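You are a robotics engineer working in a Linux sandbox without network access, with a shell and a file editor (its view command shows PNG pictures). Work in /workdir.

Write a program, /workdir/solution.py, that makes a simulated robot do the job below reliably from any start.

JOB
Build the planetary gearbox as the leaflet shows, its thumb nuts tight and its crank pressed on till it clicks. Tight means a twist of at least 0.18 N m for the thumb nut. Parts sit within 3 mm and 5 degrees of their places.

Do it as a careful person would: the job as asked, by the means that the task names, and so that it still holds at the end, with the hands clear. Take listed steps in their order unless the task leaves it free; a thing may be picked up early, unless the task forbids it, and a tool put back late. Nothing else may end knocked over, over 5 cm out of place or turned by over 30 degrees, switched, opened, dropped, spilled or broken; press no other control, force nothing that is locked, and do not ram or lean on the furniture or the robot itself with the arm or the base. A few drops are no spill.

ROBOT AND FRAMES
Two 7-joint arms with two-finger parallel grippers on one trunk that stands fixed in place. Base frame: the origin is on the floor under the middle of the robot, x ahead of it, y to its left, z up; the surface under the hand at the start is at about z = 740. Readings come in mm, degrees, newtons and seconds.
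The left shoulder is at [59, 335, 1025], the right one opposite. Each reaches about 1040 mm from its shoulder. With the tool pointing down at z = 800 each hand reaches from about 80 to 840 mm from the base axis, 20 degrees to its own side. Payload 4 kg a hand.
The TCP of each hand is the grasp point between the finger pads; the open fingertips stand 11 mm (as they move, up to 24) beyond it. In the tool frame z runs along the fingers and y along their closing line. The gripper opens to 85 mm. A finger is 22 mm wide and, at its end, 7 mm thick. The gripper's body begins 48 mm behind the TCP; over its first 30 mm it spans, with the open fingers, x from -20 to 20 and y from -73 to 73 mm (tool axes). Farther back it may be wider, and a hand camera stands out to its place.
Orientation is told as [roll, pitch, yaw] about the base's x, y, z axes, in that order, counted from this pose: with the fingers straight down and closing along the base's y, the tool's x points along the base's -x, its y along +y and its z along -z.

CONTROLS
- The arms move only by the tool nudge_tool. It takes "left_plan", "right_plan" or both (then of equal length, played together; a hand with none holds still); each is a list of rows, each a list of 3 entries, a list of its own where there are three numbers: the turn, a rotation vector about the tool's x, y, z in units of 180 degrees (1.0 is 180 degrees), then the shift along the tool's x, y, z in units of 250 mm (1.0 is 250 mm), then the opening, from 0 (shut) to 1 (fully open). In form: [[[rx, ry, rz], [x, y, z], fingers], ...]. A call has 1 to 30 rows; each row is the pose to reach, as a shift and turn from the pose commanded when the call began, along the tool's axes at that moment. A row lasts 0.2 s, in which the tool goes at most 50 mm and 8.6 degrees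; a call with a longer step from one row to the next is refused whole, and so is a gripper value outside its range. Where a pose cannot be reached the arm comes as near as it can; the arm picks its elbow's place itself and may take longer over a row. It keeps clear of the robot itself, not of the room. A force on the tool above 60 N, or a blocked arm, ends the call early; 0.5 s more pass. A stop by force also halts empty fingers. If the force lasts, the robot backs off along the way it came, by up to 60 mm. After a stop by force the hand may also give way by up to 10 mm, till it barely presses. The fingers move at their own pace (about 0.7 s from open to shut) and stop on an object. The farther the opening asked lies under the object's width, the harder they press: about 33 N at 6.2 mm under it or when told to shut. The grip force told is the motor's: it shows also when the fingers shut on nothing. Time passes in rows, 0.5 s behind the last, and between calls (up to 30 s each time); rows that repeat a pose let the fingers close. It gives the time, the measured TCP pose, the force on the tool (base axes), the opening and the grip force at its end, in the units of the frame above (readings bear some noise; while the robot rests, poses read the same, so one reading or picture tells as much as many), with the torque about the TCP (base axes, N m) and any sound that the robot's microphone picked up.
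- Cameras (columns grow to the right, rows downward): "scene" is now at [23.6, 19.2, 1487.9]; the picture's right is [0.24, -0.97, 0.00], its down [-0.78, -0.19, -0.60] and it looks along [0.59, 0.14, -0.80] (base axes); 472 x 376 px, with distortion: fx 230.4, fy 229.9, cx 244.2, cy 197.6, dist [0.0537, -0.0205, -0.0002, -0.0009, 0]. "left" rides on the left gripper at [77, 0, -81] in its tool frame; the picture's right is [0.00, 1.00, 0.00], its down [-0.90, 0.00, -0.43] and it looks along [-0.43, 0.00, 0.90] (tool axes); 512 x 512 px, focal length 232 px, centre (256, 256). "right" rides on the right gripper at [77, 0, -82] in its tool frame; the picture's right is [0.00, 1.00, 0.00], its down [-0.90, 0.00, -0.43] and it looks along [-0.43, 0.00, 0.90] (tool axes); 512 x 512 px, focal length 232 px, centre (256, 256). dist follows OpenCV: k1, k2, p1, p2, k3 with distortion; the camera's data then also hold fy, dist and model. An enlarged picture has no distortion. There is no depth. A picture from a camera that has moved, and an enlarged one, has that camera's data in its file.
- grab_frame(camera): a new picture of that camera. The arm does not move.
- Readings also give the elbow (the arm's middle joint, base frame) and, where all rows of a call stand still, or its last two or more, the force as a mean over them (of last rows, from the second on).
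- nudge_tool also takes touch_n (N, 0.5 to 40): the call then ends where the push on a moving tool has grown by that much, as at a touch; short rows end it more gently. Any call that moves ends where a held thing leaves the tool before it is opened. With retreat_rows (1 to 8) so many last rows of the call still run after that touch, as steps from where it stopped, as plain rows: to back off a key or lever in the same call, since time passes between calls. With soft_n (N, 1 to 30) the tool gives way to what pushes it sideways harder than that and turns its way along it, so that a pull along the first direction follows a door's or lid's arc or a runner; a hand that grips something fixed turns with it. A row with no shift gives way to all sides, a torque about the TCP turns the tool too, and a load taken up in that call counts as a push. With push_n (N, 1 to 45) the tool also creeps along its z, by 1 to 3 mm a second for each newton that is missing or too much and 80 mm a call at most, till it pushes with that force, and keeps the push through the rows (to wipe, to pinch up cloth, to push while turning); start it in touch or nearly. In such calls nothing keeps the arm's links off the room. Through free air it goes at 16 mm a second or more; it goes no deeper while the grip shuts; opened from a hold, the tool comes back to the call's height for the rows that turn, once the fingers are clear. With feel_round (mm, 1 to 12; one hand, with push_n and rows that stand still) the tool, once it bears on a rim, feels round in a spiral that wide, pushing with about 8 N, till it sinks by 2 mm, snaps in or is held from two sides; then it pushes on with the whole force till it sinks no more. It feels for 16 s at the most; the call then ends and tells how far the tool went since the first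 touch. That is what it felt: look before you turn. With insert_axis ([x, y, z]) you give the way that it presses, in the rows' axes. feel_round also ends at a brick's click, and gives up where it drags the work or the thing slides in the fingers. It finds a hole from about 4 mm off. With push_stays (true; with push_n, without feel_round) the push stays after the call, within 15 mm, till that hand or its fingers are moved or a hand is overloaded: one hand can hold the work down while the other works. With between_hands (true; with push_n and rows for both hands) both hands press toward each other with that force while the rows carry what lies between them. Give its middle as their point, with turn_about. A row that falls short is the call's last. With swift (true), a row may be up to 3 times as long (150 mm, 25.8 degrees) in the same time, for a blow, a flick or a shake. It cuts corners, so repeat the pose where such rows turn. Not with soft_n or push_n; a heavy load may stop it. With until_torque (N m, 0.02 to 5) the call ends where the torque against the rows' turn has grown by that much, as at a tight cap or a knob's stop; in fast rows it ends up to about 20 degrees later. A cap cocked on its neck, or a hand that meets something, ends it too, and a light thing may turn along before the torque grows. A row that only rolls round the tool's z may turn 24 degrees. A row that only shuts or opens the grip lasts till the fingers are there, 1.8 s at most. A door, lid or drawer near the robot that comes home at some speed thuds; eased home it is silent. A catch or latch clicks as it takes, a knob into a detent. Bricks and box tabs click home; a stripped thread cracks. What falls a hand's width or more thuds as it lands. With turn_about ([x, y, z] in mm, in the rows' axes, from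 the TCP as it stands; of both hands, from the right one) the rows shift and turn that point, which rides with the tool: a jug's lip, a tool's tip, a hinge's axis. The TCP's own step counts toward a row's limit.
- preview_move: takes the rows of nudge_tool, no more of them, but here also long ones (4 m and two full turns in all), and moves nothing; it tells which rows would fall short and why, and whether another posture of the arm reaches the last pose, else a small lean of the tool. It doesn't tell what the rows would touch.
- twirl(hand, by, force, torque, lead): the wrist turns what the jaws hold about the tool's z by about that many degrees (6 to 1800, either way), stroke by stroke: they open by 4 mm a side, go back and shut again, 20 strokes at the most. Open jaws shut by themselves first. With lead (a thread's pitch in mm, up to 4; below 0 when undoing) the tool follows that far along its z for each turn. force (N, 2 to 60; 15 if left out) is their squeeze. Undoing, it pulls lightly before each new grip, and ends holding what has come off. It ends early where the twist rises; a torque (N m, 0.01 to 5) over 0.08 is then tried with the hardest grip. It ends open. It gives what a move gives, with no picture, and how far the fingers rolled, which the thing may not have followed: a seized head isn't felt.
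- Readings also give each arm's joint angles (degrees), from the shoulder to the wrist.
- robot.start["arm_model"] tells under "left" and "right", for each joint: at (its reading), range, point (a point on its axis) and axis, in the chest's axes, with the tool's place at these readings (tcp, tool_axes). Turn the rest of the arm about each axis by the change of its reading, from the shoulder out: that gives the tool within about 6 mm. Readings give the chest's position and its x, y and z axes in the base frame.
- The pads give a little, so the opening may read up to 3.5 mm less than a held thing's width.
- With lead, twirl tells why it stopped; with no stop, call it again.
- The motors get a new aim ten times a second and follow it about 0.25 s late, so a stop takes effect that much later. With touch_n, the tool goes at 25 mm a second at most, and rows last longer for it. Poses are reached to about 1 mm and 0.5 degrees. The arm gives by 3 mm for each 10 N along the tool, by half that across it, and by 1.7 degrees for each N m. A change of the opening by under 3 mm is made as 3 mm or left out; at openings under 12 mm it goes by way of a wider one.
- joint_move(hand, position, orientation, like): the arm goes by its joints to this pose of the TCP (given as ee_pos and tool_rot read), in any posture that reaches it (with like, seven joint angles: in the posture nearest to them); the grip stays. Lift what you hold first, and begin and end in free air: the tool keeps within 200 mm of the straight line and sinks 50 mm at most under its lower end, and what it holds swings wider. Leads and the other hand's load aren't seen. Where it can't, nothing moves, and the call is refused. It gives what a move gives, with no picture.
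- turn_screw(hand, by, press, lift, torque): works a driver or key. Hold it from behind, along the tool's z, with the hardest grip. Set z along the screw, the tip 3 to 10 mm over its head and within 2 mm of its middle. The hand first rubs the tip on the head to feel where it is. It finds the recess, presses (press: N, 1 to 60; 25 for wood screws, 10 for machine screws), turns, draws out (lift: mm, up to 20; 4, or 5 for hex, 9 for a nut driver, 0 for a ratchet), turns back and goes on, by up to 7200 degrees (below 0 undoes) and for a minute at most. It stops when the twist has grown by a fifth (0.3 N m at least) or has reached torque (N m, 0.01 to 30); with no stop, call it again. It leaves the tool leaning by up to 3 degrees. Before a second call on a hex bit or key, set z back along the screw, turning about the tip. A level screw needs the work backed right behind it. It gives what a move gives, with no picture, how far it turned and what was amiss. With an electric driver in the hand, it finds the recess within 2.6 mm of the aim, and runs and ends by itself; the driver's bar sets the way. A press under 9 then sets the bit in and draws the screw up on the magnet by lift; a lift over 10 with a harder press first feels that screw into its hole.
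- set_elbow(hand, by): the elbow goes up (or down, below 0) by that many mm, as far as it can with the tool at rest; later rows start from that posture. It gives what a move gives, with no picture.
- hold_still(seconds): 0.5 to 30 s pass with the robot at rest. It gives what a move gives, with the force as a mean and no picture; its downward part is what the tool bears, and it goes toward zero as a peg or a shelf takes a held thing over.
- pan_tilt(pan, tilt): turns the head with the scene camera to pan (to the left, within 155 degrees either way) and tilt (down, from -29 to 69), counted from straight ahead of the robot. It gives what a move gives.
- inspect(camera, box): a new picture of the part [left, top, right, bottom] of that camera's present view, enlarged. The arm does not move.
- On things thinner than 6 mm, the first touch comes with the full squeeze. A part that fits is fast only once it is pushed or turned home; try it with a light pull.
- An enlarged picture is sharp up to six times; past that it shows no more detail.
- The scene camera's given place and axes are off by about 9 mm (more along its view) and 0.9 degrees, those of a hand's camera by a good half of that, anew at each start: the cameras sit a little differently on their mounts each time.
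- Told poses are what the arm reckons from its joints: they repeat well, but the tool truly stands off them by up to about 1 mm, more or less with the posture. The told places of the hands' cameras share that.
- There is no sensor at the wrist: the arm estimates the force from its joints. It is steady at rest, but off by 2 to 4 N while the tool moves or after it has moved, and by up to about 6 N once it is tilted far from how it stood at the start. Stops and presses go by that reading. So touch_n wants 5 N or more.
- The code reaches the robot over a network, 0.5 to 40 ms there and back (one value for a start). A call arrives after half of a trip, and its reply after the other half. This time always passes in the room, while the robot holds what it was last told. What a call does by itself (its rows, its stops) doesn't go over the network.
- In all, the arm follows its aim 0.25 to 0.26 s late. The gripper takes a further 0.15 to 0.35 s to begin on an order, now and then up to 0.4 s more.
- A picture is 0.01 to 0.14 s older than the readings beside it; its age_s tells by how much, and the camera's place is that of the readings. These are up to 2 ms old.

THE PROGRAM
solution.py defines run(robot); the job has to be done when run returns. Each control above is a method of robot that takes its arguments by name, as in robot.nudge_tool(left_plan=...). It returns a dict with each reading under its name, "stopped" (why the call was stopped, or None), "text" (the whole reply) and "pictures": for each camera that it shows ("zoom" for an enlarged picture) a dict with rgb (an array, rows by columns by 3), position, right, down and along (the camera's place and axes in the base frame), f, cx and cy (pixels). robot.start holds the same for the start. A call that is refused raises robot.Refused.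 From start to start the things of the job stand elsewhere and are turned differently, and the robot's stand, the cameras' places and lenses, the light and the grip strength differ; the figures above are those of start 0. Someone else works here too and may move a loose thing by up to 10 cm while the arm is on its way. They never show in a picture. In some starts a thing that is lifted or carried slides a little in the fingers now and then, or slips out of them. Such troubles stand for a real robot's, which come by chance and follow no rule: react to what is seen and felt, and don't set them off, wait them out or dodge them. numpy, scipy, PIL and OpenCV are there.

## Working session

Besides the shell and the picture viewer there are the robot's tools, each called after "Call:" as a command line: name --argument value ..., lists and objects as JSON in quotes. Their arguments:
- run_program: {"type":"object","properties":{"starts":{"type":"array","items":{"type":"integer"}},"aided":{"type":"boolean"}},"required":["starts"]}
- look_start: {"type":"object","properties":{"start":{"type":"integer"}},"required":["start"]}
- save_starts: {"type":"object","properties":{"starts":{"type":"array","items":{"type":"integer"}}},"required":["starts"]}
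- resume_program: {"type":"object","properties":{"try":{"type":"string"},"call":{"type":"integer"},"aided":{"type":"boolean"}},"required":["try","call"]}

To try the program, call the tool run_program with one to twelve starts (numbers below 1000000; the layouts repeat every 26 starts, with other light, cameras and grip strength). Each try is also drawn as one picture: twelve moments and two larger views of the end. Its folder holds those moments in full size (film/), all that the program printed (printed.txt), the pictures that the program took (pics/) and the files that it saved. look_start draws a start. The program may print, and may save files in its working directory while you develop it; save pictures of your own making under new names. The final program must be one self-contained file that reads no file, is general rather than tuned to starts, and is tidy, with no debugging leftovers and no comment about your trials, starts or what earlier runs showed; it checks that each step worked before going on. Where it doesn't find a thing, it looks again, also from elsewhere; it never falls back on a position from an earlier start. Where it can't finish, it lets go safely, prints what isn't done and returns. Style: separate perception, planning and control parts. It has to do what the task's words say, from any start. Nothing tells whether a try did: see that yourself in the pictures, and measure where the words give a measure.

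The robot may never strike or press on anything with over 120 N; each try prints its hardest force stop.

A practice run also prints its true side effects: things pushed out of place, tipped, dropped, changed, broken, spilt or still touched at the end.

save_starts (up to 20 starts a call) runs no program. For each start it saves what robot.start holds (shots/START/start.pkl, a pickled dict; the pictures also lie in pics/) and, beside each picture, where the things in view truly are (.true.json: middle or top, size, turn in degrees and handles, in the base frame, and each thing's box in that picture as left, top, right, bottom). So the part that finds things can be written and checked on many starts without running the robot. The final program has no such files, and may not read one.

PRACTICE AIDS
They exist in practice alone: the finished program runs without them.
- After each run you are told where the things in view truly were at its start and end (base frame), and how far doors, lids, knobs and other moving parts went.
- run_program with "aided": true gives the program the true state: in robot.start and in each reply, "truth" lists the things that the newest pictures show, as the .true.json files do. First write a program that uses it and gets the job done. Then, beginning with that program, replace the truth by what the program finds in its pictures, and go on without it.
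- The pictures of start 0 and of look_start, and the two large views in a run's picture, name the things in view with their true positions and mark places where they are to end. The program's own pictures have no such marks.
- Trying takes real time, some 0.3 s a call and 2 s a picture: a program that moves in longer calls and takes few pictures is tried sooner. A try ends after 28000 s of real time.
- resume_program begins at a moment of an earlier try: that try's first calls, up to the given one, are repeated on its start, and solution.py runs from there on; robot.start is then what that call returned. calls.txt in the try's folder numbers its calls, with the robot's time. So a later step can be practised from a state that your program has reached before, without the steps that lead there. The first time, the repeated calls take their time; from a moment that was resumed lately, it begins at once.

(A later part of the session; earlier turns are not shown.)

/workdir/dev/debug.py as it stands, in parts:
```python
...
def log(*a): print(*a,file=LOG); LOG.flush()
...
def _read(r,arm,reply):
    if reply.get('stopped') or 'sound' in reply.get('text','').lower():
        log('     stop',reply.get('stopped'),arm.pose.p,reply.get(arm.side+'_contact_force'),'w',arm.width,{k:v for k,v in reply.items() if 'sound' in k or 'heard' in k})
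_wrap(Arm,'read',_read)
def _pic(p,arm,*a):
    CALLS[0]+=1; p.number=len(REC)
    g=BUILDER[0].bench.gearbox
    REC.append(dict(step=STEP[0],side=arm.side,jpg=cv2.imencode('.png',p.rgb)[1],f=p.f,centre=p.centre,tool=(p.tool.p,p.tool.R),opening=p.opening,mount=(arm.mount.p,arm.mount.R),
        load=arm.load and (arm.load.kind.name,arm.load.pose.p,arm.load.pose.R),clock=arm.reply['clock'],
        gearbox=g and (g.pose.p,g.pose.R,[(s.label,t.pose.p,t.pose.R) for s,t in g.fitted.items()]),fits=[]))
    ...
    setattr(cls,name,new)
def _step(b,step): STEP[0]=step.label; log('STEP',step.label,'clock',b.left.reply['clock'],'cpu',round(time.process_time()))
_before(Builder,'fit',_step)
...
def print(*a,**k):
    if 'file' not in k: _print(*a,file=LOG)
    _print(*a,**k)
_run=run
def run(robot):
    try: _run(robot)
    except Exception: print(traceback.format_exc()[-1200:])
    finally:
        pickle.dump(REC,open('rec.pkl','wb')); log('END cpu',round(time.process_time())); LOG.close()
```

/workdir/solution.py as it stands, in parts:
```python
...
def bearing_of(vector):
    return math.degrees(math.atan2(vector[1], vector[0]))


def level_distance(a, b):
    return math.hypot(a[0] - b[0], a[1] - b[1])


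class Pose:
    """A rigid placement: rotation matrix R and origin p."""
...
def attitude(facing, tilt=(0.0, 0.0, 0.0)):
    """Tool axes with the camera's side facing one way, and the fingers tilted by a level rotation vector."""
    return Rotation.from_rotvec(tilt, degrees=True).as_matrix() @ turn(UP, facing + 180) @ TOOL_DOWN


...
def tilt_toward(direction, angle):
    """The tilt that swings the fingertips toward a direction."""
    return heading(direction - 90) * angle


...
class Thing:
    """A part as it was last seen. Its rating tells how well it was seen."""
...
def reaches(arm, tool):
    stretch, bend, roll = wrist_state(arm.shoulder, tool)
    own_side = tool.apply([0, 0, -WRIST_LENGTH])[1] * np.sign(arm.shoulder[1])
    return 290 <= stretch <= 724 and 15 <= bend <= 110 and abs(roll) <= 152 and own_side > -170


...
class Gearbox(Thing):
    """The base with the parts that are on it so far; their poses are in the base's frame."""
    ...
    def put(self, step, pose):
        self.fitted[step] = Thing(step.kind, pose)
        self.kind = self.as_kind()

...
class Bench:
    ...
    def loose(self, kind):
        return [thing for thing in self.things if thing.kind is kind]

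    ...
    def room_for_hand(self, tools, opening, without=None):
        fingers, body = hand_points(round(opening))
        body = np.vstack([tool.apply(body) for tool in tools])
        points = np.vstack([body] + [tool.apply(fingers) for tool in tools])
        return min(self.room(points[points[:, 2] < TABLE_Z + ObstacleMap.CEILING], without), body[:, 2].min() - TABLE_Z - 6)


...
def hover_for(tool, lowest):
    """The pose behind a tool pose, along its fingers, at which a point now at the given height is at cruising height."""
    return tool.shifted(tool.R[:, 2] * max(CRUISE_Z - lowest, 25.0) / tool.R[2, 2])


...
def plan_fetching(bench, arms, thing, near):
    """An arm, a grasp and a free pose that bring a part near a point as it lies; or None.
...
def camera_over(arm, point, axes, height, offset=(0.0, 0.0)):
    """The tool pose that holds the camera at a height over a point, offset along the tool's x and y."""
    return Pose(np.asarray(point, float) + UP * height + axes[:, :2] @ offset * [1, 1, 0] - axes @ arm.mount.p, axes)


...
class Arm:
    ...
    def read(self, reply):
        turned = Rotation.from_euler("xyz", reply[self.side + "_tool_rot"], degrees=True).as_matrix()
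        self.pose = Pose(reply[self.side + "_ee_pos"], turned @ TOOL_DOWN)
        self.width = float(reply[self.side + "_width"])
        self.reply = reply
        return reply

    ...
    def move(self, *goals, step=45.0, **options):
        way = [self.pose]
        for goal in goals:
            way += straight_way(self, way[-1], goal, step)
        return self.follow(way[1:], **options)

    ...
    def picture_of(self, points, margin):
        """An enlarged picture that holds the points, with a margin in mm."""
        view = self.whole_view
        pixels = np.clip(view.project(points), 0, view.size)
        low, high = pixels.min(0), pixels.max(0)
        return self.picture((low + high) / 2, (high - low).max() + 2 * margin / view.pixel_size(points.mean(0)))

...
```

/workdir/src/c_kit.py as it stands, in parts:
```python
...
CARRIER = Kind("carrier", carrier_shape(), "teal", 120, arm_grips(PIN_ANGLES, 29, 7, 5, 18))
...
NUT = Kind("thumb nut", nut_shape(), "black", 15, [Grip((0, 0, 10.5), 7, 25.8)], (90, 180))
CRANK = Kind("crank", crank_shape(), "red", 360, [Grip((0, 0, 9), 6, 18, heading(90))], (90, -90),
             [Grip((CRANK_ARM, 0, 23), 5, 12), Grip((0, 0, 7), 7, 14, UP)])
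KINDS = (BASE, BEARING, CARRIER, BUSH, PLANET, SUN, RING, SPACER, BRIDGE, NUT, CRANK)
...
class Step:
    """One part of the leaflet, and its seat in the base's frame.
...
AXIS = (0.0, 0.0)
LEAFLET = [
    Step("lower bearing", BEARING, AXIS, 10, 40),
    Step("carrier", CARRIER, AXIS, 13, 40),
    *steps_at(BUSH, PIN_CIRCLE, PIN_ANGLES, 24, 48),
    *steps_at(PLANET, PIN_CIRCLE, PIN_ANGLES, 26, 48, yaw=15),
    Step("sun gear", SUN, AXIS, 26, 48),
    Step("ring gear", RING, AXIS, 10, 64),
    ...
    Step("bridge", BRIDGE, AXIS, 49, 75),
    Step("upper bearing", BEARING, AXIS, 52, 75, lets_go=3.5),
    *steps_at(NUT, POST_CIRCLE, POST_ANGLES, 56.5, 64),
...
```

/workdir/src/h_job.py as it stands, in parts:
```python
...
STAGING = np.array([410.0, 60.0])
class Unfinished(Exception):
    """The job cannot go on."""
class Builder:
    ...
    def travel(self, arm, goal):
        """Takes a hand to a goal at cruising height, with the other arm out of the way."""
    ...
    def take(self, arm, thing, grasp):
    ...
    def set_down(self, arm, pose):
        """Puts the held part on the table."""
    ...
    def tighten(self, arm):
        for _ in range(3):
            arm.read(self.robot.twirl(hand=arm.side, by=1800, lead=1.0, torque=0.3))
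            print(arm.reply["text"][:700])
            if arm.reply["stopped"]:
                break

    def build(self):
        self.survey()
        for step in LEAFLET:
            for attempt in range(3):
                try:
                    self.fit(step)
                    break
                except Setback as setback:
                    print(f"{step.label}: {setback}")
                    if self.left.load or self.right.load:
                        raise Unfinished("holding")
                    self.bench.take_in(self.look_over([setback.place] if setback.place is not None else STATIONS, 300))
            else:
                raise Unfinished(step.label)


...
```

```bash
cd /workdir && grep -v -E '^(left|right|chest|head|clock)' runs/012_start11/log.txt | cut -c1-200 | sed -n '1,400p' | grep -v "fit #.* group" | awk 'NR>28' | head -230
```

```text
   fit #22 planet gear [ 524.94 -141.22  740.74] yaw -13.2 lean 0.0 sup 0.40 d [-0.21 -1.63  0.24] [ 0.   0.  -0.3]
   fit #22 planet gear [ 522.75 -138.72  745.46] yaw -12.7 lean 0.0 sup 0.62 d [-2.18  2.5   4.72] [0.  0.  0.5]
  cal right 7 [-4.8   3.54  5.54] [ 0.04 -0.82 -0.31] miss 0.13
  bench: bearing 511,172 l0 r0.74; bearing 655,10 l0 r0.69; bridge 760,335 l0 r0.91; bush 711,-30 l0 r0.84; bush 774,178 l0 r0.71; bush 467,-141 l0 r0.66; carrier 603,520 l0 r0.72; crank 815,52 l85 r0
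STEP lower bearing clock 105.7 cpu 82
  take left bearing [510.58 172.04 739.85] yaw 0.0 lean 0.0 tilt 0 wrist [480.  36.  -3.]
   fit #23 bearing [510.23 172.12 739.87] yaw 0.0 lean 0.0 sup 0.87 d [0.65 0.08 0.02] [0. 0. 0.]
     fingers 0 -> 27.9 at [511.  171.4 764.7] force [0.7, 1.2, 0.2]
   fit #24 bearing [636.99 130.72 825.71] yaw 9.9 lean 0.3 sup 0.96 d [-0.28  0.16  0.24] [ 0.  -0.1  0. ]
lower bearing above 0.12 lateral [-0.08  0.17]
     fingers 35 -> 34.7 at [639.  131.3 774.5] force [0.6, 2.7, 0.0]
   fit #26 bearing [637.28 131.21 749.24] yaw 9.8 lean 0.3 sup 0.87 d [-0.18 -0.06 -0.7 ] [-0.1  0.3  0. ]
   seen [ 0.03 -0.19 -0.7 ] 0.0 0.3 0.87
STEP carrier clock 189.4 cpu 86
  take left carrier [595.81 519.83 738.49] yaw 92.6 lean 0.0 tilt 0 wrist [598.  53. -16.]
   fit #27 carrier [593.93 519.21 738.34] yaw 92.8 lean 0.0 sup 0.67 d [ 0.12  0.39 -0.14] [0.  0.  0.2]
     fingers 0 -> 18.0 at [623.3 520.5 765. ] force [0.5, 2.2, 0.9]
   fit #28 carrier [636.32 132.38 826.85] yaw 41.1 lean 0.4 sup 0.77 d [-1.19  0.62  0.2 ] [0.1 0.1 1. ]
carrier above 1.1 lateral [0.14 0.02]
     fingers 25 -> 24.8 at [657.  108.  780.6] force [0.3, 1.4, 2.1]
   fit #30 carrier [636.7  132.03 750.35] yaw 38.5 lean 0.0 sup 0.84 d [-0.63  0.43 -2.74] [ 0.   0.  -1.5]
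   seen [-0.53 -0.54 -2.74] -1.5 0.0 0.84
STEP bush 1 clock 214.0 cpu 89
  take left bush [ 467.38 -141.46  740.16] yaw 0.0 lean 0.0 tilt 0 wrist [626.  58.  -3.]
   fit #31 bush [ 466.51 -141.8   739.99] yaw 0.0 lean 0.0 sup 0.77 d [ 0.13 -0.34 -0.17] [0. 0. 0.]
     fingers 0 -> 12.1 at [ 466.8 -141.2  772.2] force [-0.1, 1.8, 0.7]
   fit #32 bush [656.49 107.99 825.05] yaw 27.9 lean 0.2 sup 0.78 d [-0.11  0.29 -0.24] [-0.   0.1  0. ]
bush 1 above -0.71 lateral [0.44 0.28]
     fingers 19 -> 18.9 at [655.9 108.1 793.1] force [0.9, 1.2, 1.6]
   fit #34 bush [655.44 108.31 760.69] yaw 28.5 lean 0.7 sup 0.83 d [-0.6   0.16 -1.84] [-0.1 -0.7  0. ]
   seen [-0.27 -0.56 -1.84] 0.0 0.7 0.83
STEP bush 2 clock 238.4 cpu 94
  take left bush [773.54 177.73 739.8 ] yaw 0.0 lean 0.0 tilt 12 wrist [664.  53.   6.]
   fit #35 bush [772.58 177.41 739.62] yaw 0.0 lean 0.0 sup 0.81 d [ 0.05 -0.32 -0.18] [0. 0. 0.]
     fingers 0 -> 11.5 at [770.1 177.7 771.5] force [0.8, 3.0, 0.5]
  set down [410.  80. 740.] yaw -60.0 lean 0.0 wrist [380.  16. -62.]
     stop stopped in row 4 (left hand): the force on the tool changed by as much as was asked; the commanded pose now lies on the row's line, as far along as the tool got [408.7  81.8 771.5] [0.8, 1.5
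     fingers 24 -> 23.9 at [408.7  81.9 771.5] force [0.9, 1.7, -0.3]
  take left bush [409.71  79.43 740.  ] yaw -60.0 lean 0.0 tilt 0 wrist [434.  31.  -2.]
   fit #36 bush [409.69  79.6  739.81] yaw -60.0 lean 0.0 sup 0.79 d [-0.03  0.16 -0.19] [0. 0. 0.]
     fingers 0 -> 12.1 at [410.3  79.5 771.8] force [1.2, 0.7, 0.5]
   fit #37 bush [647.35 159.06 825.21] yaw -1.0 lean 0.3 sup 0.78 d [-0.46 -0.05 -0.2 ] [ 0.   0.1 -0. ]
bush 2 above -1.41 lateral [0.44 0.09]
     fingers 19 -> 18.3 at [649.2 159.7 793.4] force [0.1, 1.3, -0.2]
   fit #39 bush [648.29 159.36 760.71] yaw -1.2 lean 1.1 sup 0.84 d [-0.26 -0.33 -2.71] [ 0.  -1.1 -0. ]
   seen [ 0.28 -0.31 -2.71] -0.0 1.1 0.84
STEP bush 3 clock 280.8 cpu 100
  take right bush [711.32 -29.93 739.79] yaw 0.0 lean 0.0 tilt 12 wrist [651.  50.  -3.]
   fit #40 bush [710.05 -28.73 739.61] yaw 0.0 lean 0.0 sup 0.60 d [-0.28  0.21 -0.17] [0. 0. 0.]
     fingers 0 -> 12.1 at [707.3 -29.9 771.3] force [0.5, 0.0, 1.2]
  set down [410.  80. 740.] yaw 30.0 lean 0.0 wrist [476.  24.   4.]
     fingers 24 -> 23.9 at [408.3  77.6 771.2] force [1.6, 0.8, 0.0]
  take left bush [410.2   79.95 740.  ] yaw 30.0 lean 0.0 tilt 0 wrist [434.  31.  -2.]
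   fit #41 bush [409.93  80.13 739.82] yaw 30.0 lean 0.0 sup 0.78 d [-0.27  0.18 -0.18] [0. 0. 0.]
     fingers 0 -> 12.1 at [410.9  79.6 772.4] force [1.4, 1.7, 0.4]
   fit #42 bush [607.8  126.69 824.89] yaw 42.9 lean 0.3 sup 0.78 d [-0.4   0.3  -0.14] [-0.  0.  0.]
bush 3 above -0.55 lateral [-0.13  0.09]
     fingers 19 -> 19.5 at [609.3 126.1 792.9] force [1.9, 1.1, 0.2]
   fit #44 bush [607.57 127.06 760.26] yaw 43.8 lean 0.4 sup 0.90 d [-0.83 -0.11 -2.59] [ 0.  -0.4 -0. ]
   seen [-0.05 -0.84 -2.59] -0.0 0.4 0.9
STEP planet gear 1 clock 338.3 cpu 107
  take left planet gear [ 525.98 -141.78  739.36] yaw -12.6 lean 0.0 tilt 0 wrist [666.  66.  -5.]
   fit #45 planet gear [ 526.58 -141.15  739.95] yaw -12.4 lean 0.0 sup 0.74 d [ 0.61 -0.37  0.59] [0.  0.  0.2]
     fingers 0 -> 20.8 at [ 526.4 -141.5  777.2] force [1.0, 3.1, 1.3]
   fit #46 planet gear [656.78 108.91 825.98] yaw -1.0 lean 0.1 sup 0.82 d [-0.07  0.27  0.13] [0.  0.  0.2]
planet gear 1 above 0.17 lateral [ 1.09 -0.38]
     fingers 28 -> 27.6 at [658.1 108.6 801.6] force [1.2, 2.9, 1.2]
   fit #48 planet gear [657.37 108.52 765.04] yaw -1.5 lean 0.1 sup 0.75 d [0.75 0.02 1.03] [0.  0.1 0. ]
   seen [0.12 0.74 1.03] 0.0 0.1 0.75
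STEP planet gear 2 clock 363.0 cpu 113
  take right planet gear [ 751.2  -172.67  739.59] yaw 5.8 lean 0.0 tilt 12 wrist [643.  49.   1.]
   fit #49 planet gear [ 750.96 -172.44  739.78] yaw 6.1 lean 0.0 sup 0.65 d [-0.24  0.22  0.19] [0.  0.  0.3]
     fingers 0 -> 20.8 at [ 748.  -173.3  776.9] force [1.6, 0.0, 0.4]
  set down [410.  80. 740.] yaw 35.8 lean 0.0 wrist [474.  24.  -9.]
     stop stopped in row 4 (right hand): the force on the tool changed by as much as was asked; the commanded pose now lies on the row's line, as far along as the tool got [408.1  78.1 777.1] [-0.7, -
     fingers 33 -> 32.5 at [407.2  77.8 776.8] force [-1.3, -0.7, 0.8]
  take left planet gear [410.41  80.27 740.  ] yaw 35.8 lean 0.0 tilt 0 wrist [435.  32.   4.]
   fit #50 planet gear [409.04  80.7  740.12] yaw 32.6 lean 0.0 sup 0.76 d [ 0.63 -0.56  0.12] [0.  0.  0.7]
     fingers 0 -> 20.8 at [409.1  80.4 776.8] force [0.7, 2.9, 0.6]
   fit #51 planet gear [646.85 159.47 824.99] yaw 117.5 lean 0.2 sup 0.82 d [-0.24 -0.2   0.18] [0.  0.1 0.1]
planet gear 2 above -1.23 lateral [ 0.63 -0.05]
     fingers 28 -> 28.5 at [649.7 160.7 800. ] force [0.3, 2.7, 1.4]
   fit #53 planet gear [649.19 159.97 765.36] yaw 116.4 lean 0.7 sup 0.76 d [-0.17  0.19  0.19] [-0.5 -0.6  1.1]
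   seen [-0.21 -0.13  0.19] 1.1 0.7 0.76
STEP planet gear 3 clock 426.8 cpu 121
  take right planet gear [ 692.98 -274.68  739.79] yaw -13.2 lean 0.0 tilt 0 wrist [638.  61.   4.]
   fit #54 planet gear [ 692.94 -274.51  739.76] yaw -13.6 lean 0.0 sup 0.70 d [-0.04  0.17 -0.03] [ 0.   0.  -0.5]
     fingers 0 -> 20.8 at [ 692.9 -274.6  776.4] force [0.3, -0.2, 0.4]
  set down [410.  80. 740.] yaw 16.8 lean 0.0 wrist [542.  46. -10.]
     stop stopped in row 4 (right hand): the force on the tool changed by as much as was asked; the commanded pose now lies on the row's line, as far along as the tool got [409.7  80.3 776.7] [0.5, 1.
     fingers 33 -> 32.5 at [409.7  80.3 776.7] force [0.4, 1.0, -0.6]
  take left planet gear [409.65  80.51 740.  ] yaw 16.8 lean 0.0 tilt 0 wrist [434.  32.  -0.]
   fit #55 planet gear [410.09  80.67 740.15] yaw 17.4 lean 0.0 sup 0.75 d [0.44 0.16 0.15] [0.  0.  0.5]
     fingers 0 -> 20.8 at [410.2  81.1 777.2] force [1.4, 2.4, 1.2]
   fit #56 planet gear [609.64 127.08 826.8 ] yaw 25.3 lean 0.2 sup 0.81 d [-0.25  0.26  0.15] [-0.  -0.  -0.2]
     stop stopped in row 5 (left hand): the force on the tool changed by as much as was asked; the commanded pose now lies on the row's line, as far along as the tool got [608.8 126.1 817.5] [1.1, 2.2
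planet gear 3 above 14.7 lateral [-0.7  -0.81]
     fingers 28 -> 27.6 at [608.8 126.1 817.6] force [0.9, 2.4, -0.6]
   fit #58 planet gear [606.61 127.19 765.09] yaw 29.0 lean 0.5 sup 0.74 d [-0.76  0.21 -0.97] [-0.4 -0.2  2.2]
   seen [-0.34 -0.71 -0.97] 2.2 0.5 0.74
STEP sun gear clock 486.0 cpu 130
  take left sun gear [486.25  97.93 739.75] yaw -1.4 lean 0.0 tilt 0 wrist [491.  41. -25.]
   fit #59 sun gear [484.95  98.68 739.9 ] yaw -1.6 lean 0.0 sup 0.63 d [ 0.7  -0.24  0.15] [ 0.   0.  -0.2]
     fingers 0 -> 11.5 at [485.8  98.9 790.7] force [1.0, 1.2, 0.2]
   fit #60 sun gear [637.31 131.88 825.28] yaw 35.9 lean 0.1 sup 0.60 d [-0.12  0.08  0.28] [-0.2 -0.1 -0.5]
sun gear above -2.34 lateral [-0.14 -0.31]
     fingers 19 -> 18.3 at [637.8 131.1 813.4] force [0.6, 1.5, 1.5]
   fit #62 sun gear [637.57 131.07 765.59] yaw 36.9 lean 1.1 sup 0.73 d [ 0.42 -0.5  -0.23] [0.2 1.1 0.4]
   seen [ 0.57  0.33 -0.23] 0.4 1.1 0.73
STEP ring gear clock 512.5 cpu 139
  take left ring gear [593.45 350.57 741.2 ] yaw 21.8 lean 0.0 tilt 0 wrist [522.  43.  14.]
   fit #63 ring gear [593.57 350.76 740.5 ] yaw 21.8 lean 0.0 sup 0.69 d [ 0.12  0.2  -0.71] [0. 0. 0.]
     fingers 0 -> 28.8 at [573.5 403.1 779.6] force [1.2, 1.1, 0.4]
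   fit #64 ring gear [636.39 131.72 825.82] yaw -79.7 lean 0.3 sup 0.65 d [0.22 0.62 0.12] [0.1 0.2 0. ]
ring gear above 0.55 lateral [ 0.83 -0.34]
     fingers 36 -> 35.6 at [693.7 140.8 787.2] force [0.7, 1.7, 0.0]
   fit #66 ring gear [637.53 131.04 750.27] yaw -79.9 lean 0.6 sup 0.74 d [-0.18 -0.3   0.76] [ 0.1  0.6 -0.1]
   seen [ 0.27 -0.23  0.76] -0.1 0.6 0.74
STEP spacer 1 clock 542.6 cpu 151
  take left spacer [460.12 185.97 739.9 ] yaw 0.0 lean 0.0 tilt 0 wrist [428.  30.  -3.]
   fit #67 spacer [459.42 186.42 739.91] yaw 0.0 lean 0.0 sup 0.88 d [ 0.3  -0.55  0.01] [0. 0. 0.]
     fingers 0 -> 14.9 at [459.8 186.2 767.6] force [0.9, 3.2, 0.1]
   fit #68 spacer [698.91 141.89 826.39] yaw 10.3 lean 0.2 sup 0.94 d [-0.24  0.22  0.18] [-0.1 -0.   0. ]
spacer 1 above 0.6 lateral [-0.83  0.19]
     fingers 22 -> 21.7 at [699.2 141.8 804.5] force [1.2, 2.2, 0.7]
   fit #70 spacer [699.03 141.86 777.42] yaw 10.3 lean 0.2 sup 0.74 d [-0.26 -0.31  0.42] [-0.1 -0.2  0. ]
   seen [ 0.26 -0.31  0.42] 0.0 0.2 0.74
STEP spacer 2 clock 574.0 cpu 166
  take right spacer [670.   -52.19 740.09] yaw 0.0 lean 0.0 tilt 0 wrist [672.  67.  -2.]
   fit #71 spacer [668.76 -51.59 740.06] yaw 0.0 lean 0.0 sup 0.81 d [-0.24 -0.4  -0.03] [0. 0. 0.]
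     fingers 0 -> 14.9 at [669.  -51.  768.9] force [-0.1, -0.3, 1.9]
  set down [410.  80. 740.] yaw 30.0 lean 0.0 wrist [543.  45.   2.]
     stop stopped in row 4 (right hand): the force on the tool changed by as much as was asked; the commanded pose now lies on the row's line, as far along as the tool got [410.5  80.7 768.9] [1.3, -0
     fingers 27 -> 26.7 at [410.5  80.7 768.9] force [1.3, -0.3, 0.4]
  take left spacer [410.31  80.28 740.  ] yaw 30.0 lean 0.0 tilt 0 wrist [433.  31.  -2.]
   fit #72 spacer [410.18  80.47 740.01] yaw 30.0 lean 0.0 sup 0.89 d [-0.13  0.19  0.01] [0. 0. 0.]
     fingers 0 -> 14.9 at [409.8  80.4 767.6] force [1.0, 3.1, 0.0]
   fit #73 spacer [597.94 178.65 825.28] yaw 55.0 lean 0.4 sup 0.95 d [-0.43  0.24  0.06] [-0. -0. -0.]
spacer 2 above -0.03 lateral [-0.08 -0.23]
     fingers 22 -> 22.3 at [598.3 179.4 802.6] force [1.4, 2.7, 0.6]
   fit #75 spacer [598.33 179.32 776.85] yaw 54.9 lean 1.2 sup 0.82 d [ 0.31  0.05 -0.05] [-0.2 -1.2 -0. ]
   seen [ 0.    0.31 -0.05] -0.0 1.2 0.82
STEP spacer 3 clock 641.7 cpu 180
  take right spacer [ 688.35 -212.54  740.23] yaw 0.0 lean 0.0 tilt 0 wrist [641.  60.  -3.]
   fit #76 spacer [ 688.33 -212.35  740.15] yaw 0.0 lean 0.0 sup 0.78 d [-0.02  0.19 -0.08] [0. 0. 0.]
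     fingers 0 -> 14.9 at [ 688.1 -212.9  767.5] force [0.8, 0.9, -0.3]
  set down [410.  80. 740.] yaw 30.0 lean 0.0 wrist [541.  45. -12.]
     fingers 27 -> 26.7 at [410.   80.5 764.8] force [0.0, -1.1, -0.2]
  take left spacer [410.44  80.47 740.  ] yaw 30.0 lean 0.0 tilt 0 wrist [433.  31.  -2.]
   fit #77 spacer [410.3   80.91 739.99] yaw 30.0 lean 0.0 sup 0.88 d [-0.14  0.44 -0.01] [0. 0. 0.]
     fingers 0 -> 14.9 at [410.4  80.8 767.8] force [0.8, 1.7, 0.6]
   fit #78 spacer [616.65  73.56 825.88] yaw 40.4 lean 0.4 sup 0.92 d [ 0.02  0.15 -0.01] [-0. -0.  0.]
spacer 3 above 0.6 lateral [ 0.25 -0.22]
     fingers 22 -> 22.3 at [617.   73.3 804.8] force [1.0, 1.6, 0.8]
   fit #80 spacer [616.79  73.38 777.3 ] yaw 40.4 lean 1.0 sup 0.80 d [0.23 0.36 0.49] [-0.8 -0.5 -0. ]
   seen [-0.31  0.29  0.49] -0.0 1.0 0.8
STEP bridge clock 708.9 cpu 194
  take left bridge [771.65 324.88 740.47] yaw 49.9 lean 0.0 tilt 0 wrist [688.  70. -42.]
   fit #81 bridge [770.68 324.85 740.37] yaw 49.8 lean 0.0 sup 0.84 d [ 0.03 -0.03 -0.11] [ 0.  0. -0.]
     fingers 0 -> 13.9 at [744.7 346.3 766.6] force [1.1, 1.4, -0.4]
   fit #82 bridge [638.54 130.71 825.75] yaw 40.4 lean 0.2 sup 0.82 d [0.2  0.16 0.24] [-0.1  0.   0.3]
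bridge above 1.14 lateral [0.32 0.81]
     fingers 21 -> 20.8 at [615.6 157.6 815.6] force [-1.0, 2.8, 1.0]
   fit #84 bridge [637.43 131.68 789.36] yaw 39.9 lean 0.3 sup 0.87 d [-0.56  0.23  0.46] [-0.3 -0.1 -0.3]
   seen [-0.33 -0.51  0.46] -0.3 0.3 0.87
STEP upper bearing clock 743.2 cpu 211
  take left bearing [655.1    9.64 740.48] yaw 0.0 lean 0.0 tilt 0 wrist [678.  68.   6.]
   fit #85 bearing [654.72   9.65 740.13] yaw 0.0 lean 0.0 sup 0.86 d [-0.38  0.01 -0.35] [0. 0. 0.]
     fingers 0 -> 27.9 at [655.2   9.1 765.7] force [2.2, 2.4, 0.8]
   fit #86 bearing [638.34 131.38 825.85] yaw 9.7 lean 0.4 sup 0.97 d [-0.45  0.23 -0.08] [-0.2 -0.2  0. ]
upper bearing above 4.23 lateral [-0.12 -0.52]
     fingers 35 -> 34.7 at [639.  130.4 821.5] force [-0.7, 2.7, 1.0]
   fit #88 bearing [637.04 131.2  792.95] yaw 9.6 lean 0.2 sup 0.87 d [-0.42 -0.03  0.85] [-0.2 -0.1  0. ]
   seen [-0.04 -0.42  0.85] 0.0 0.2 0.87
STEP thumb nut 1 clock 777.2 cpu 229
  take left thumb nut [402.79 -10.11 739.36] yaw 4.0 lean 0.0 tilt 0 wrist [486.  37.  -4.]
   fit #89 thumb nut [401.6   -8.44 739.78] yaw 4.5 lean 0.0 sup 0.74 d [-0.18 -0.33  0.43] [0.  0.  0.5]
     fingers 0 -> 25.7 at [401.3  -8.5 766.2] force [1.7, 2.5, 1.3]
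   fit #90 thumb nut [697.84 141.82 825.57] yaw 55.3 lean 0.3 sup 0.67 d [-0.21  0.09  0.58] [-0.   0.1  0.2]
     stop stopped in row 4 (left hand): the force on the tool changed by as much as was asked; the commanded pose now lies on the row's line, as far along as the tool got [699.3 142.4 828.8] [0.0, 2.1
thumb nut 1 above 7.1 lateral [0.86 1.17]
     stop the twist at the wrist rose to the torque asked for [700.3 143.3 825.2] [0.6, 2.1, 0.3] w 38.4 {}
     fingers 33 -> 32.5 at [700.3 143.3 825.2] force [0.5, 2.3, 0.1]
   fit #92 thumb nut [699.8  143.52 798.35] yaw 49.5 lean 0.7 sup 0.70 d [-0.26  0.05  2.84] [ 0.6  0.3 -6.3]
   seen [-0.1  -0.25  2.84] -6.3 0.7 0.7
STEP thumb nut 2 clock 997.6 cpu 244
  take right thumb nut [ 603.25 -140.12  739.1 ] yaw 5.9 lean 0.0 tilt 0 wrist [578.  50.  -6.]
   fit #93 thumb nut [ 603.1  -139.05  739.3 ] yaw 6.3 lean 0.0 sup 0.68 d [0.86 0.07 0.2 ] [0.  0.  0.4]
     fingers 0 -> 26.0 at [ 603.9 -138.7  767. ] force [-1.2, 0.5, 1.0]
  set down [410.  40. 740.] yaw 35.9 lean 0.0 wrist [512.  40.  -3.]
     stop stopped in row 4 (right hand): the force on the tool changed by as much as was asked; the commanded pose now lies on the row's line, as far along as the tool got [411.4  40.3 767.1] [-0.5, -
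     fingers 38 -> 38.4 at [411.4  40.3 767.1] force [-0.5, -1.3, 1.7]
  take left thumb nut [410.78  39.81 740.  ] yaw 35.9 lean 0.0 tilt 0 wrist [458.  34.  -7.]
   fit #94 thumb nut [410.61  40.43 740.19] yaw 36.5 lean 0.0 sup 0.74 d [-0.18 -0.38  0.19] [0.  0.  0.7]
     fingers 0 -> 25.7 at [410.5  40.5 767.1] force [0.8, 2.8, 0.4]
   fit #95 thumb nut [599.31 178.36 825.21] yaw 41.0 lean 0.2 sup 0.74 d [ 0.05 -0.    0.32] [ 0.1 -0.   0.2]
     stop stopped in row 4 (left hand): the force on the tool changed by as much as was asked; the commanded pose now lies on the row's line, as far along as the tool got [597.8 179.8 829.9] [0.8, 1.4
thumb nut 2 above 6.79 lateral [-0.61  1.01]
     stop the twist at the wrist rose to the torque asked for [597.9 180.  828.4] [1.2, 2.4, 1.4] w 38.4 {}
     fingers 33 -> 32.5 at [597.9 180.  828.4] force [1.1, 2.3, 1.3]
   fit #97 thumb nut [597.4  180.4  796.41] yaw 44.4 lean 1.5 sup 0.82 d [-0.31  0.89 -0.07] [-1.5  0.2  4. ]
   seen [-0.93 -0.15 -0.07] 4.0 1.5 0.82
STEP thumb nut 3 clock 1247.6 cpu 261
  take right thumb nut [ 535.82 -235.45  739.22] yaw 4.3 lean 0.0 tilt 0 wrist [488.  37. -29.]
   fit #98 thumb nut [ 534.76 -235.14  739.43] yaw 1.4 lean 0.0 sup 0.70 d [ 0.93 -0.69  0.22] [0.  0.  0.9]
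     fingers 0 -> 26.0 at [ 534.1 -235.5  767.1] force [-0.4, -0.8, 0.1]
  set down [410.  40. 740.] yaw 64.3 lean 0.0 wrist [511.  41.  -5.]
     fingers 38 -> 38.4 at [409.3  39.8 767. ] force [-1.1, -0.5, 0.0]
  take left thumb nut [409.73  40.16 740.  ] yaw 64.3 lean 0.0 tilt 0 wrist [457.  34.   6.]
   fit #99 thumb nut [409.62  40.57 740.2 ] yaw 64.5 lean 0.0 sup 0.75 d [ 0.9  -0.58  0.2 ] [0.  0.  0.3]
     fingers 0 -> 26.0 at [409.3  40.7 767.6] force [2.1, 2.5, 1.6]
   fit #100 thumb nut [617.52  74.74 827.13] yaw 10.5 lean 0.2 sup 0.66 d [0.19 0.09 0.43] [ 0.1  0.3 -0.2]
     stop stopped in row 4 (left hand): the force on the tool changed by as much as was asked; the commanded pose now lies on the row's line, as far along as the tool got [617.1  74.4 830. ] [1.5, 2.8
thumb nut 3 above 7.01 lateral [ 0.3  -0.23]
     stop the twist at the wrist rose to the torque asked for [615.5  72.9 827.2] [0.9, 2.1, 0.2] w 38.4 {}
     fingers 33 -> 32.5 at [615.5  72.9 827.2] force [0.9, 2.3, 0.2]
   fit #102 thumb nut [615.6   72.83 797.06] yaw 13.4 lean 2.6 sup 0.74 d [-0.12 -0.05  0.75] [-2.2 -1.4  3.5]
   seen [ 0.03 -0.12  0.75] 3.5 2.6 0.74
STEP crank clock 1504.7 cpu 278
  take left crank [803.68  32.   747.18] yaw 105.1 lean 84.9 tilt 24 wrist [691.  50.  44.]
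   fit #103 crank [802.64  30.84 748.34] yaw 102.9 lean 88.6 sup 0.62 d [-0.11 -0.71  1.15] [-1.5  3.5  1.3]
     fingers 0 -> 13.3 at [815.7  71.6 771.1] force [2.1, 2.4, 1.1]
  set down [420.64  60.69 748.96] yaw -73.1 lean 84.9 wrist [ 553.   63. -148.]
     fingers 25 -> 26.0 at [410.9  19.7 771.1] force [1.8, 1.6, 0.7]
  take right crank [421.38  60.73 748.96] yaw -73.1 lean 84.9 tilt 0 wrist [496.  39. -33.]
   fit #104 crank [422.29  59.4  750.79] yaw -74.4 lean 88.5 sup 0.44 d [0.88 0.2  1.83] [ 3.1 -2.9 -1.8]
crank: the crank is not where it was
  bench: crank 411,40 l91 r0.82; gearbox 645,132 l0 r1.00; spacer 629,-323 l0 r0.39
STEP crank clock 1559.5 cpu 281
  take right crank [422.02  60.58 749.81] yaw -78.6 lean 91.5 tilt 0 wrist [495.  39. -33.]
```

View /workdir/runs/012_start11/film.png

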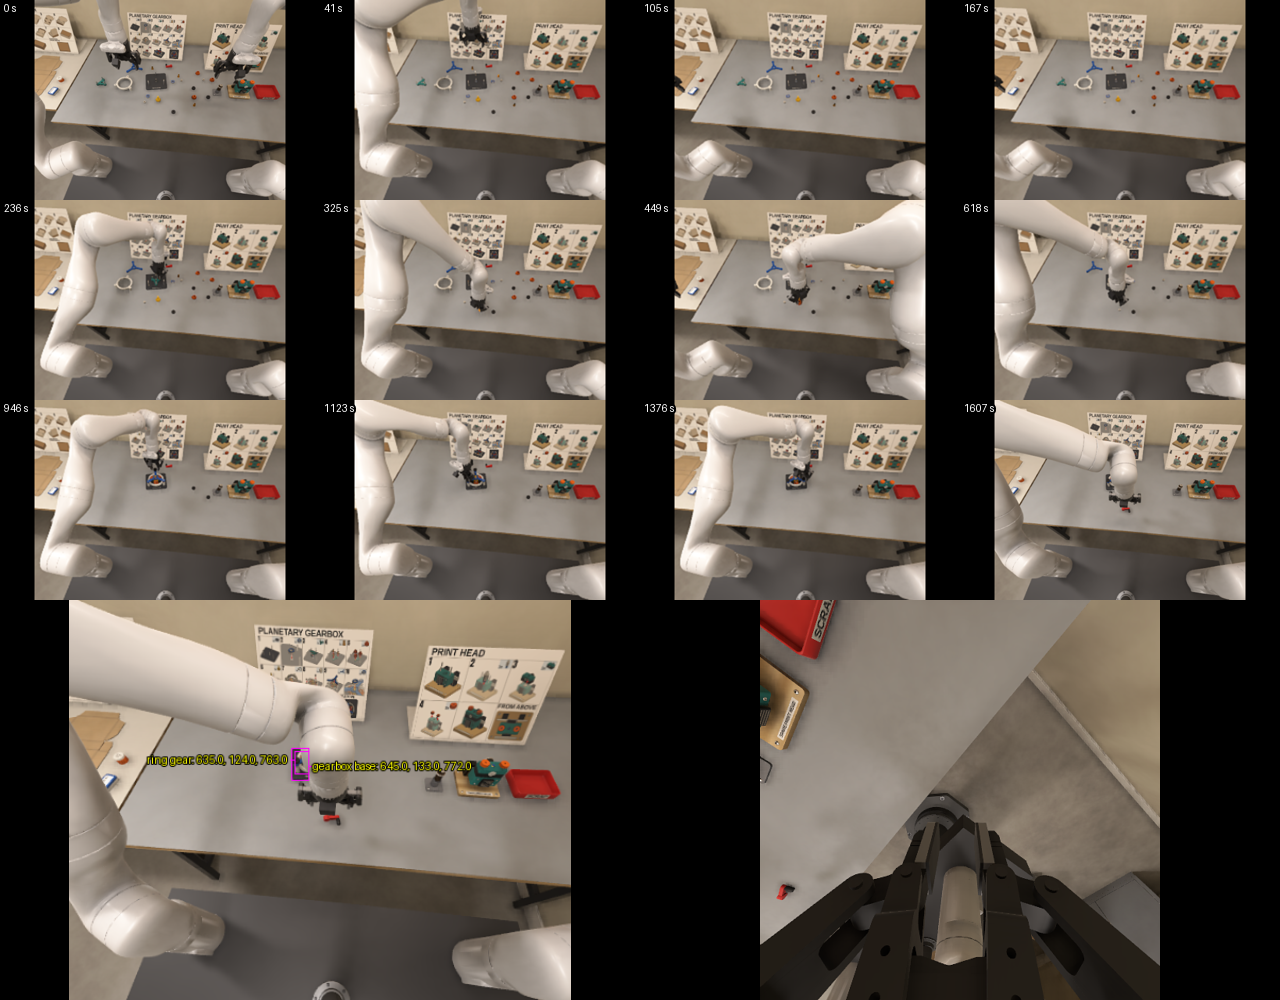

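```bash
cd /workdir
grep -n -i "twirl" runs/012_start11/calls.txt | cut -c1-250; tail -3 runs/012_start11/calls.txt | cut -c1-200; python3 dev/rec.py 012 92,97,102-105 3 512 x
```

```text
380:380 873.6 s twirl
381:381 946.4 s twirl
382:382 995.4 s twirl
413:413 1123.1 s twirl
414:414 1195.6 s twirl
415:415 1245.5 s twirl
446:446 1376.3 s twirl
447:447 1436.1 s twirl
448:448 1502.4 s twirl
487 1602.9 s nudge_tool
488 1606.8 s nudge_tool
489 1606.8 s inspect
```

View /workdir/pics/sheet.png

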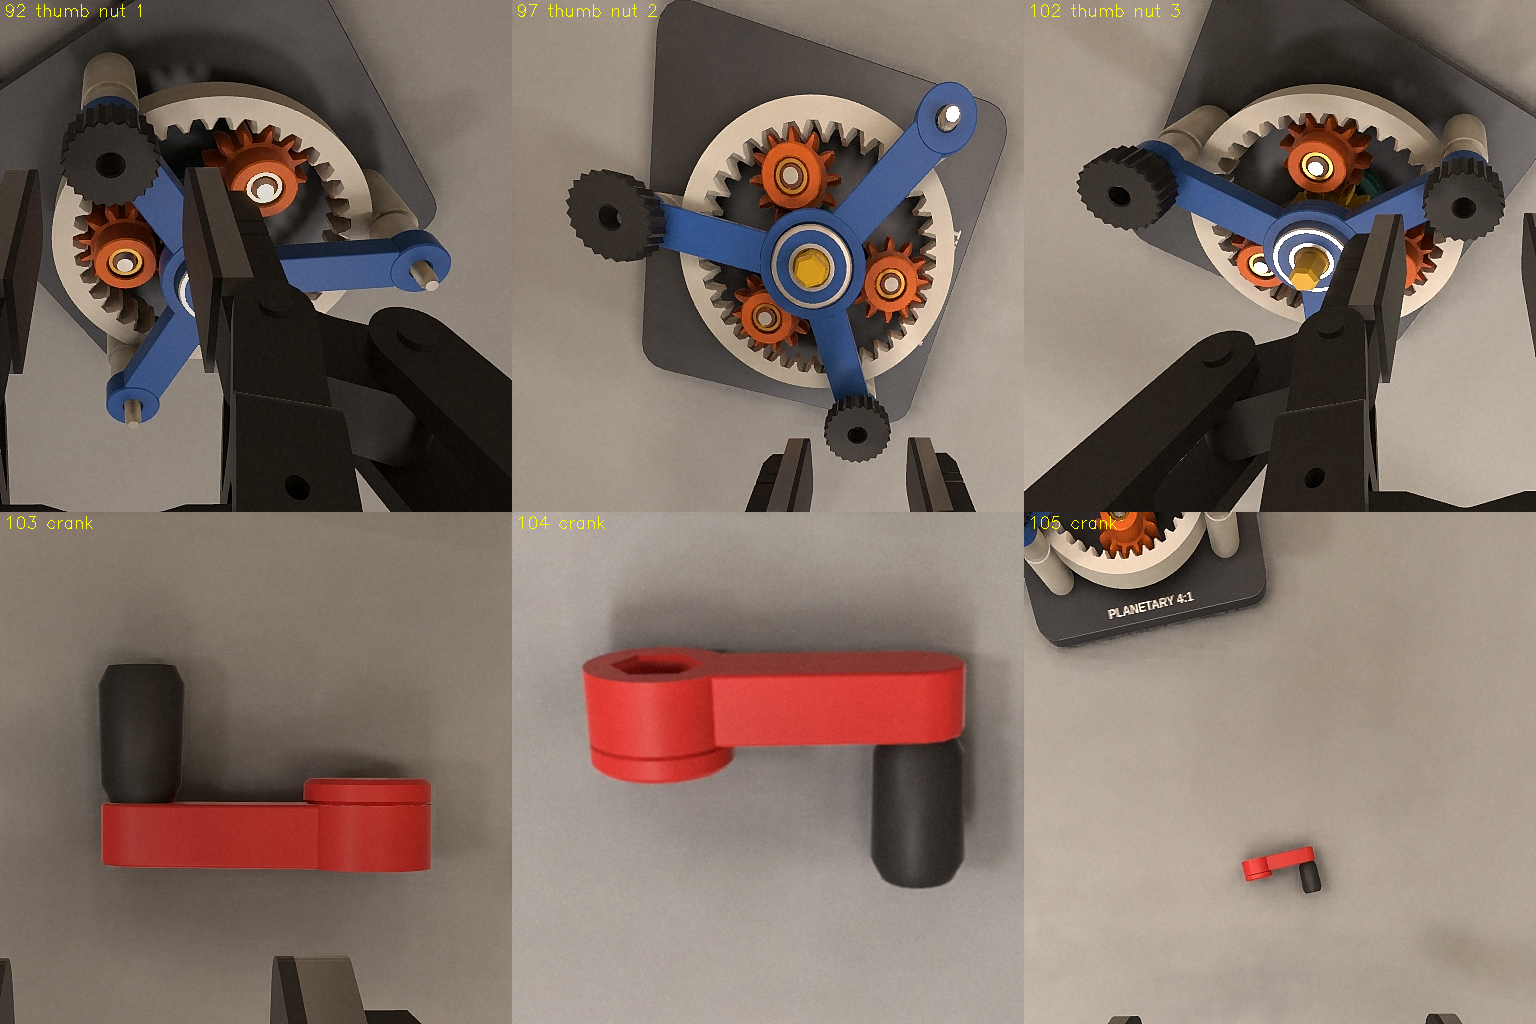

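```bash
cd /workdir && cat dev/build.py && cat > dev/build.py <<'E'
"""build.py [debug [x=EXPERIMENT.py] [RUN CALL]]"""
import sys,glob,base64,zlib
src=''.join(open(f).read().rstrip('\n')+'\n' for f in sorted(glob.glob('/workdir/src/*.py')))
args=sys.argv[1:]
if args:
    src+=open('/workdir/dev/debug.py').read()
    rest=[a for a in args[1:] if not a.startswith('x=')]
    if rest:
        d=sorted(glob.glob(f'/workdir/runs/{rest[0]}*'))[0]
        src+='\nRESUME=%r\n'%base64.b64encode(open(f'{d}/state_{rest[1]}.pkz','rb').read())
    for a in args:
        if a.startswith('x='): src+='\n'+open('/workdir/dev/'+a[2:]).read()
open('/workdir/solution.py','w').write(src)
E
python3 - <<'E'
s=open('/workdir/dev/debug.py').read()
s=s.replace("def _step(b,step): STEP[0]=step.label; log('STEP',step.label,'clock',b.left.reply['clock'],'cpu',round(time.process_time()))",
'''import zlib,base64
RESUME=None
def _lean(d): return {k:({c:{a:b for a,b in p.items() if a!='rgb'}|{'rgb':np.zeros(p['rgb'].shape,np.uint8)} for c,p in v.items()} if k=='pictures' else v) for k,v in d.items()}
def save_state(b):
    g=b.bench.gearbox
    st=dict(call=CALLS[0],start=_lean(b.robot.start),step=STEP[0],working=b.working.side,
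      arms=[(a.mount.p,a.mount.R,a.opening,_lean(a.reply)) for a in b.arms],
      things=[(t.kind.name,t.pose.p,t.pose.R,t.rating) for t in b.bench.things],
      gearbox=(g.pose.p,g.pose.R,[(s.label,t.pose.p,t.pose.R) for s,t in g.fitted.items()]),map=(b.bench.obstacles.free_from,b.bench.obstacles.seen))
    open(f'state_{CALLS[0]}.pkz','wb').write(zlib.compress(pickle.dumps(st)))
def load_state(b,st):
    KN={k.name:k for k in KINDS}; SN={s.label:s for s in LEAFLET}
    for a,(p,R,o,r) in zip(b.arms,st['arms']): a.mount=Pose(p,R); a.opening=o; a.read(r)
    b.working=getattr(b,st['working'])
    b.bench.things=[Thing(KN[n],Pose(p,R),r) for n,p,R,r in st['things']]
    g=b.bench.gearbox=Gearbox(Pose(*st['gearbox'][:2]))
    for l,p,R in st['gearbox'][2]: g.put(SN[l],Pose(p,R))
    b.bench.obstacles.free_from,b.bench.obstacles.seen=st['map']
class Counting:
    def __init__(s,robot): s._r=robot; s.start=robot.start; s.Refused=robot.Refused; s.last=None
    def __getattr__(s,n):
        f=getattr(s._r,n)
        def call(**k):
            CALLS[0]+=1; s.last=f(**k)
            if n=='twirl' or 'feel_round' in k or 'push_n' in k or 'until_torque' in k or any('sound' in x or 'heard' in x for x in s.last):
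                log('     >',n,{a:b for a,b in k.items() if 'plan' not in a},{a:b for a,b in s.last.items() if not a.startswith(('left_','right_','chest','head','text','pictures','truth'))},
                    s.last['left_ee_pos'],s.last['left_contact_force'],s.last['left_torque'],s.last['left_width'])
            return s.last
        return call
def _step(b,step):
    STEP[0]=step.label; log('STEP',step.label,'call',CALLS[0],'clock',b.left.reply['clock'],'cpu',round(time.process_time()))
    if not (b.left.load or b.right.load): save_state(b)''')
s=s.replace("CALLS[0]+=1; p.number","p.number")
s=s.replace("    try: _run(robot)\n","""    robot=Counting(robot)
    if RESUME:
        st=pickle.loads(zlib.decompress(base64.b64decode(RESUME))); robot.start=st['start']; CALLS[0]=st['call']
        Builder.survey=lambda b: load_state(b,st)
    try: _run(robot)
""")
s=s.replace("""    if reply.get('stopped') or 'sound' in reply.get('text','').lower():
        log('     stop',reply.get('stopped'),""","""    if reply.get('stopped') or 'sound' in reply.get('text','').lower():
        log('     stop',str(reply.get('stopped')).split(';')[0].replace('the force on the tool changed by as much as was asked','touch'),""")
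open('/workdir/dev/debug.py','w').write(s)
s=open('/workdir/src/h_job.py').read()
s=s.replace("""        for step in LEAFLET:
            for attempt""","""        for step in LEAFLET:
            if step in self.bench.gearbox.fitted:
                continue
            for attempt""")
s=s.replace("""            print(arm.reply["text"][:700])\n""","")
open('/workdir/src/h_job.py','w').write(s)
s=open('/workdir/src/c_kit.py').read()
s=s.replace('Step("carrier", CARRIER, AXIS, 13, 40)','Step("carrier", CARRIER, AXIS, 12, 40)').replace("PIN_ANGLES, 24, 48","PIN_ANGLES, 23, 47").replace("PIN_ANGLES, 26, 48","PIN_ANGLES, 25, 47").replace("SUN, AXIS, 26, 48","SUN, AXIS, 23, 47").replace("AXIS, 52, 75, lets_go=3.5","AXIS, 53, 75, lets_go=2.5")
open('/workdir/src/c_kit.py','w').write(s)
E
cat > dev/x1.py <<'E'
# views round things, with the truth printed
def truth(b,tag):
    log('   TRUTH',tag,b.robot.last.get('truth'))
def orbit(b,thing,swings=(-100,-40,0,40,100),arm=None,points=None,margin=6,shots=((0,190,0),(30,150,-130),(0,170,90))):
    arm=arm or b.left; arm.opening=85
    pts=thing.points if points is None else points; c=pts.mean(0)
    out=bearing_of(c-arm.shoulder)
    for sw in swings:
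        for tilt,h,off in shots:
            f=out+sw
            tool=camera_over(arm,np.r_[c[:2],pts[:,2].min()],attitude(f,tilt_toward(f,tilt)),h,(off,0))
            if reaches(arm,tool) and b.bench.room_for_hand([tool],85)>4:
                b.travel(arm,hover_for(tool,tool.p[2]-40)); arm.move(tool)
                p=arm.picture_of(pts,margin); log('  view',p.number,thing.kind.name,sw,tilt,h,off)
                arm.move(hover_for(tool,tool.p[2]-40))
    truth(b,thing.kind.name)
_fit0=Builder.fit
def fit(b,step):
    if step.label=='carrier':
        near=lambda k: min(b.bench.loose(k),key=lambda t:level_distance(t.middle,b.left.shoulder))
        orbit(b,near(NUT),(-90,0,90)); orbit(b,near(CARRIER),(-90,0,90))
    if step.label=='crank':
        STEP[0]='crank'; save_state(b); log('crank at call',CALLS[0])
        g=b.bench.gearbox
        for s,t in g.fitted.items():
            if s.kind is NUT: orbit(b,Thing(NUT,g.pose@t.pose),(-90,0,90),margin=14,shots=((35,120,-170),))
        t=b.bench.loose(CRANK)[0]
        arm,grasp,pose=plan_fetching(b.bench,b.arms,t,STAGING); b.take(arm,t,grasp); b.set_down(arm,pose)
        orbit(b,b.bench.loose(CRANK)[0],(-100,-50,0,50,100))
        raise Unfinished('experiment')
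    _fit0(b,step)
Builder.fit=fit
E
python3 dev/build.py debug x=x1.py
```

```text
import sys,glob
s=''.join(open(f).read() for f in sorted(glob.glob('/workdir/src/*.py')))
for f in sys.argv[1:]: s+=open('/workdir/dev/'+f+'.py').read()
compile(s,'solution.py','exec'); open('/workdir/solution.py','w').write(s); print(len(s.splitlines()),'lines')
```

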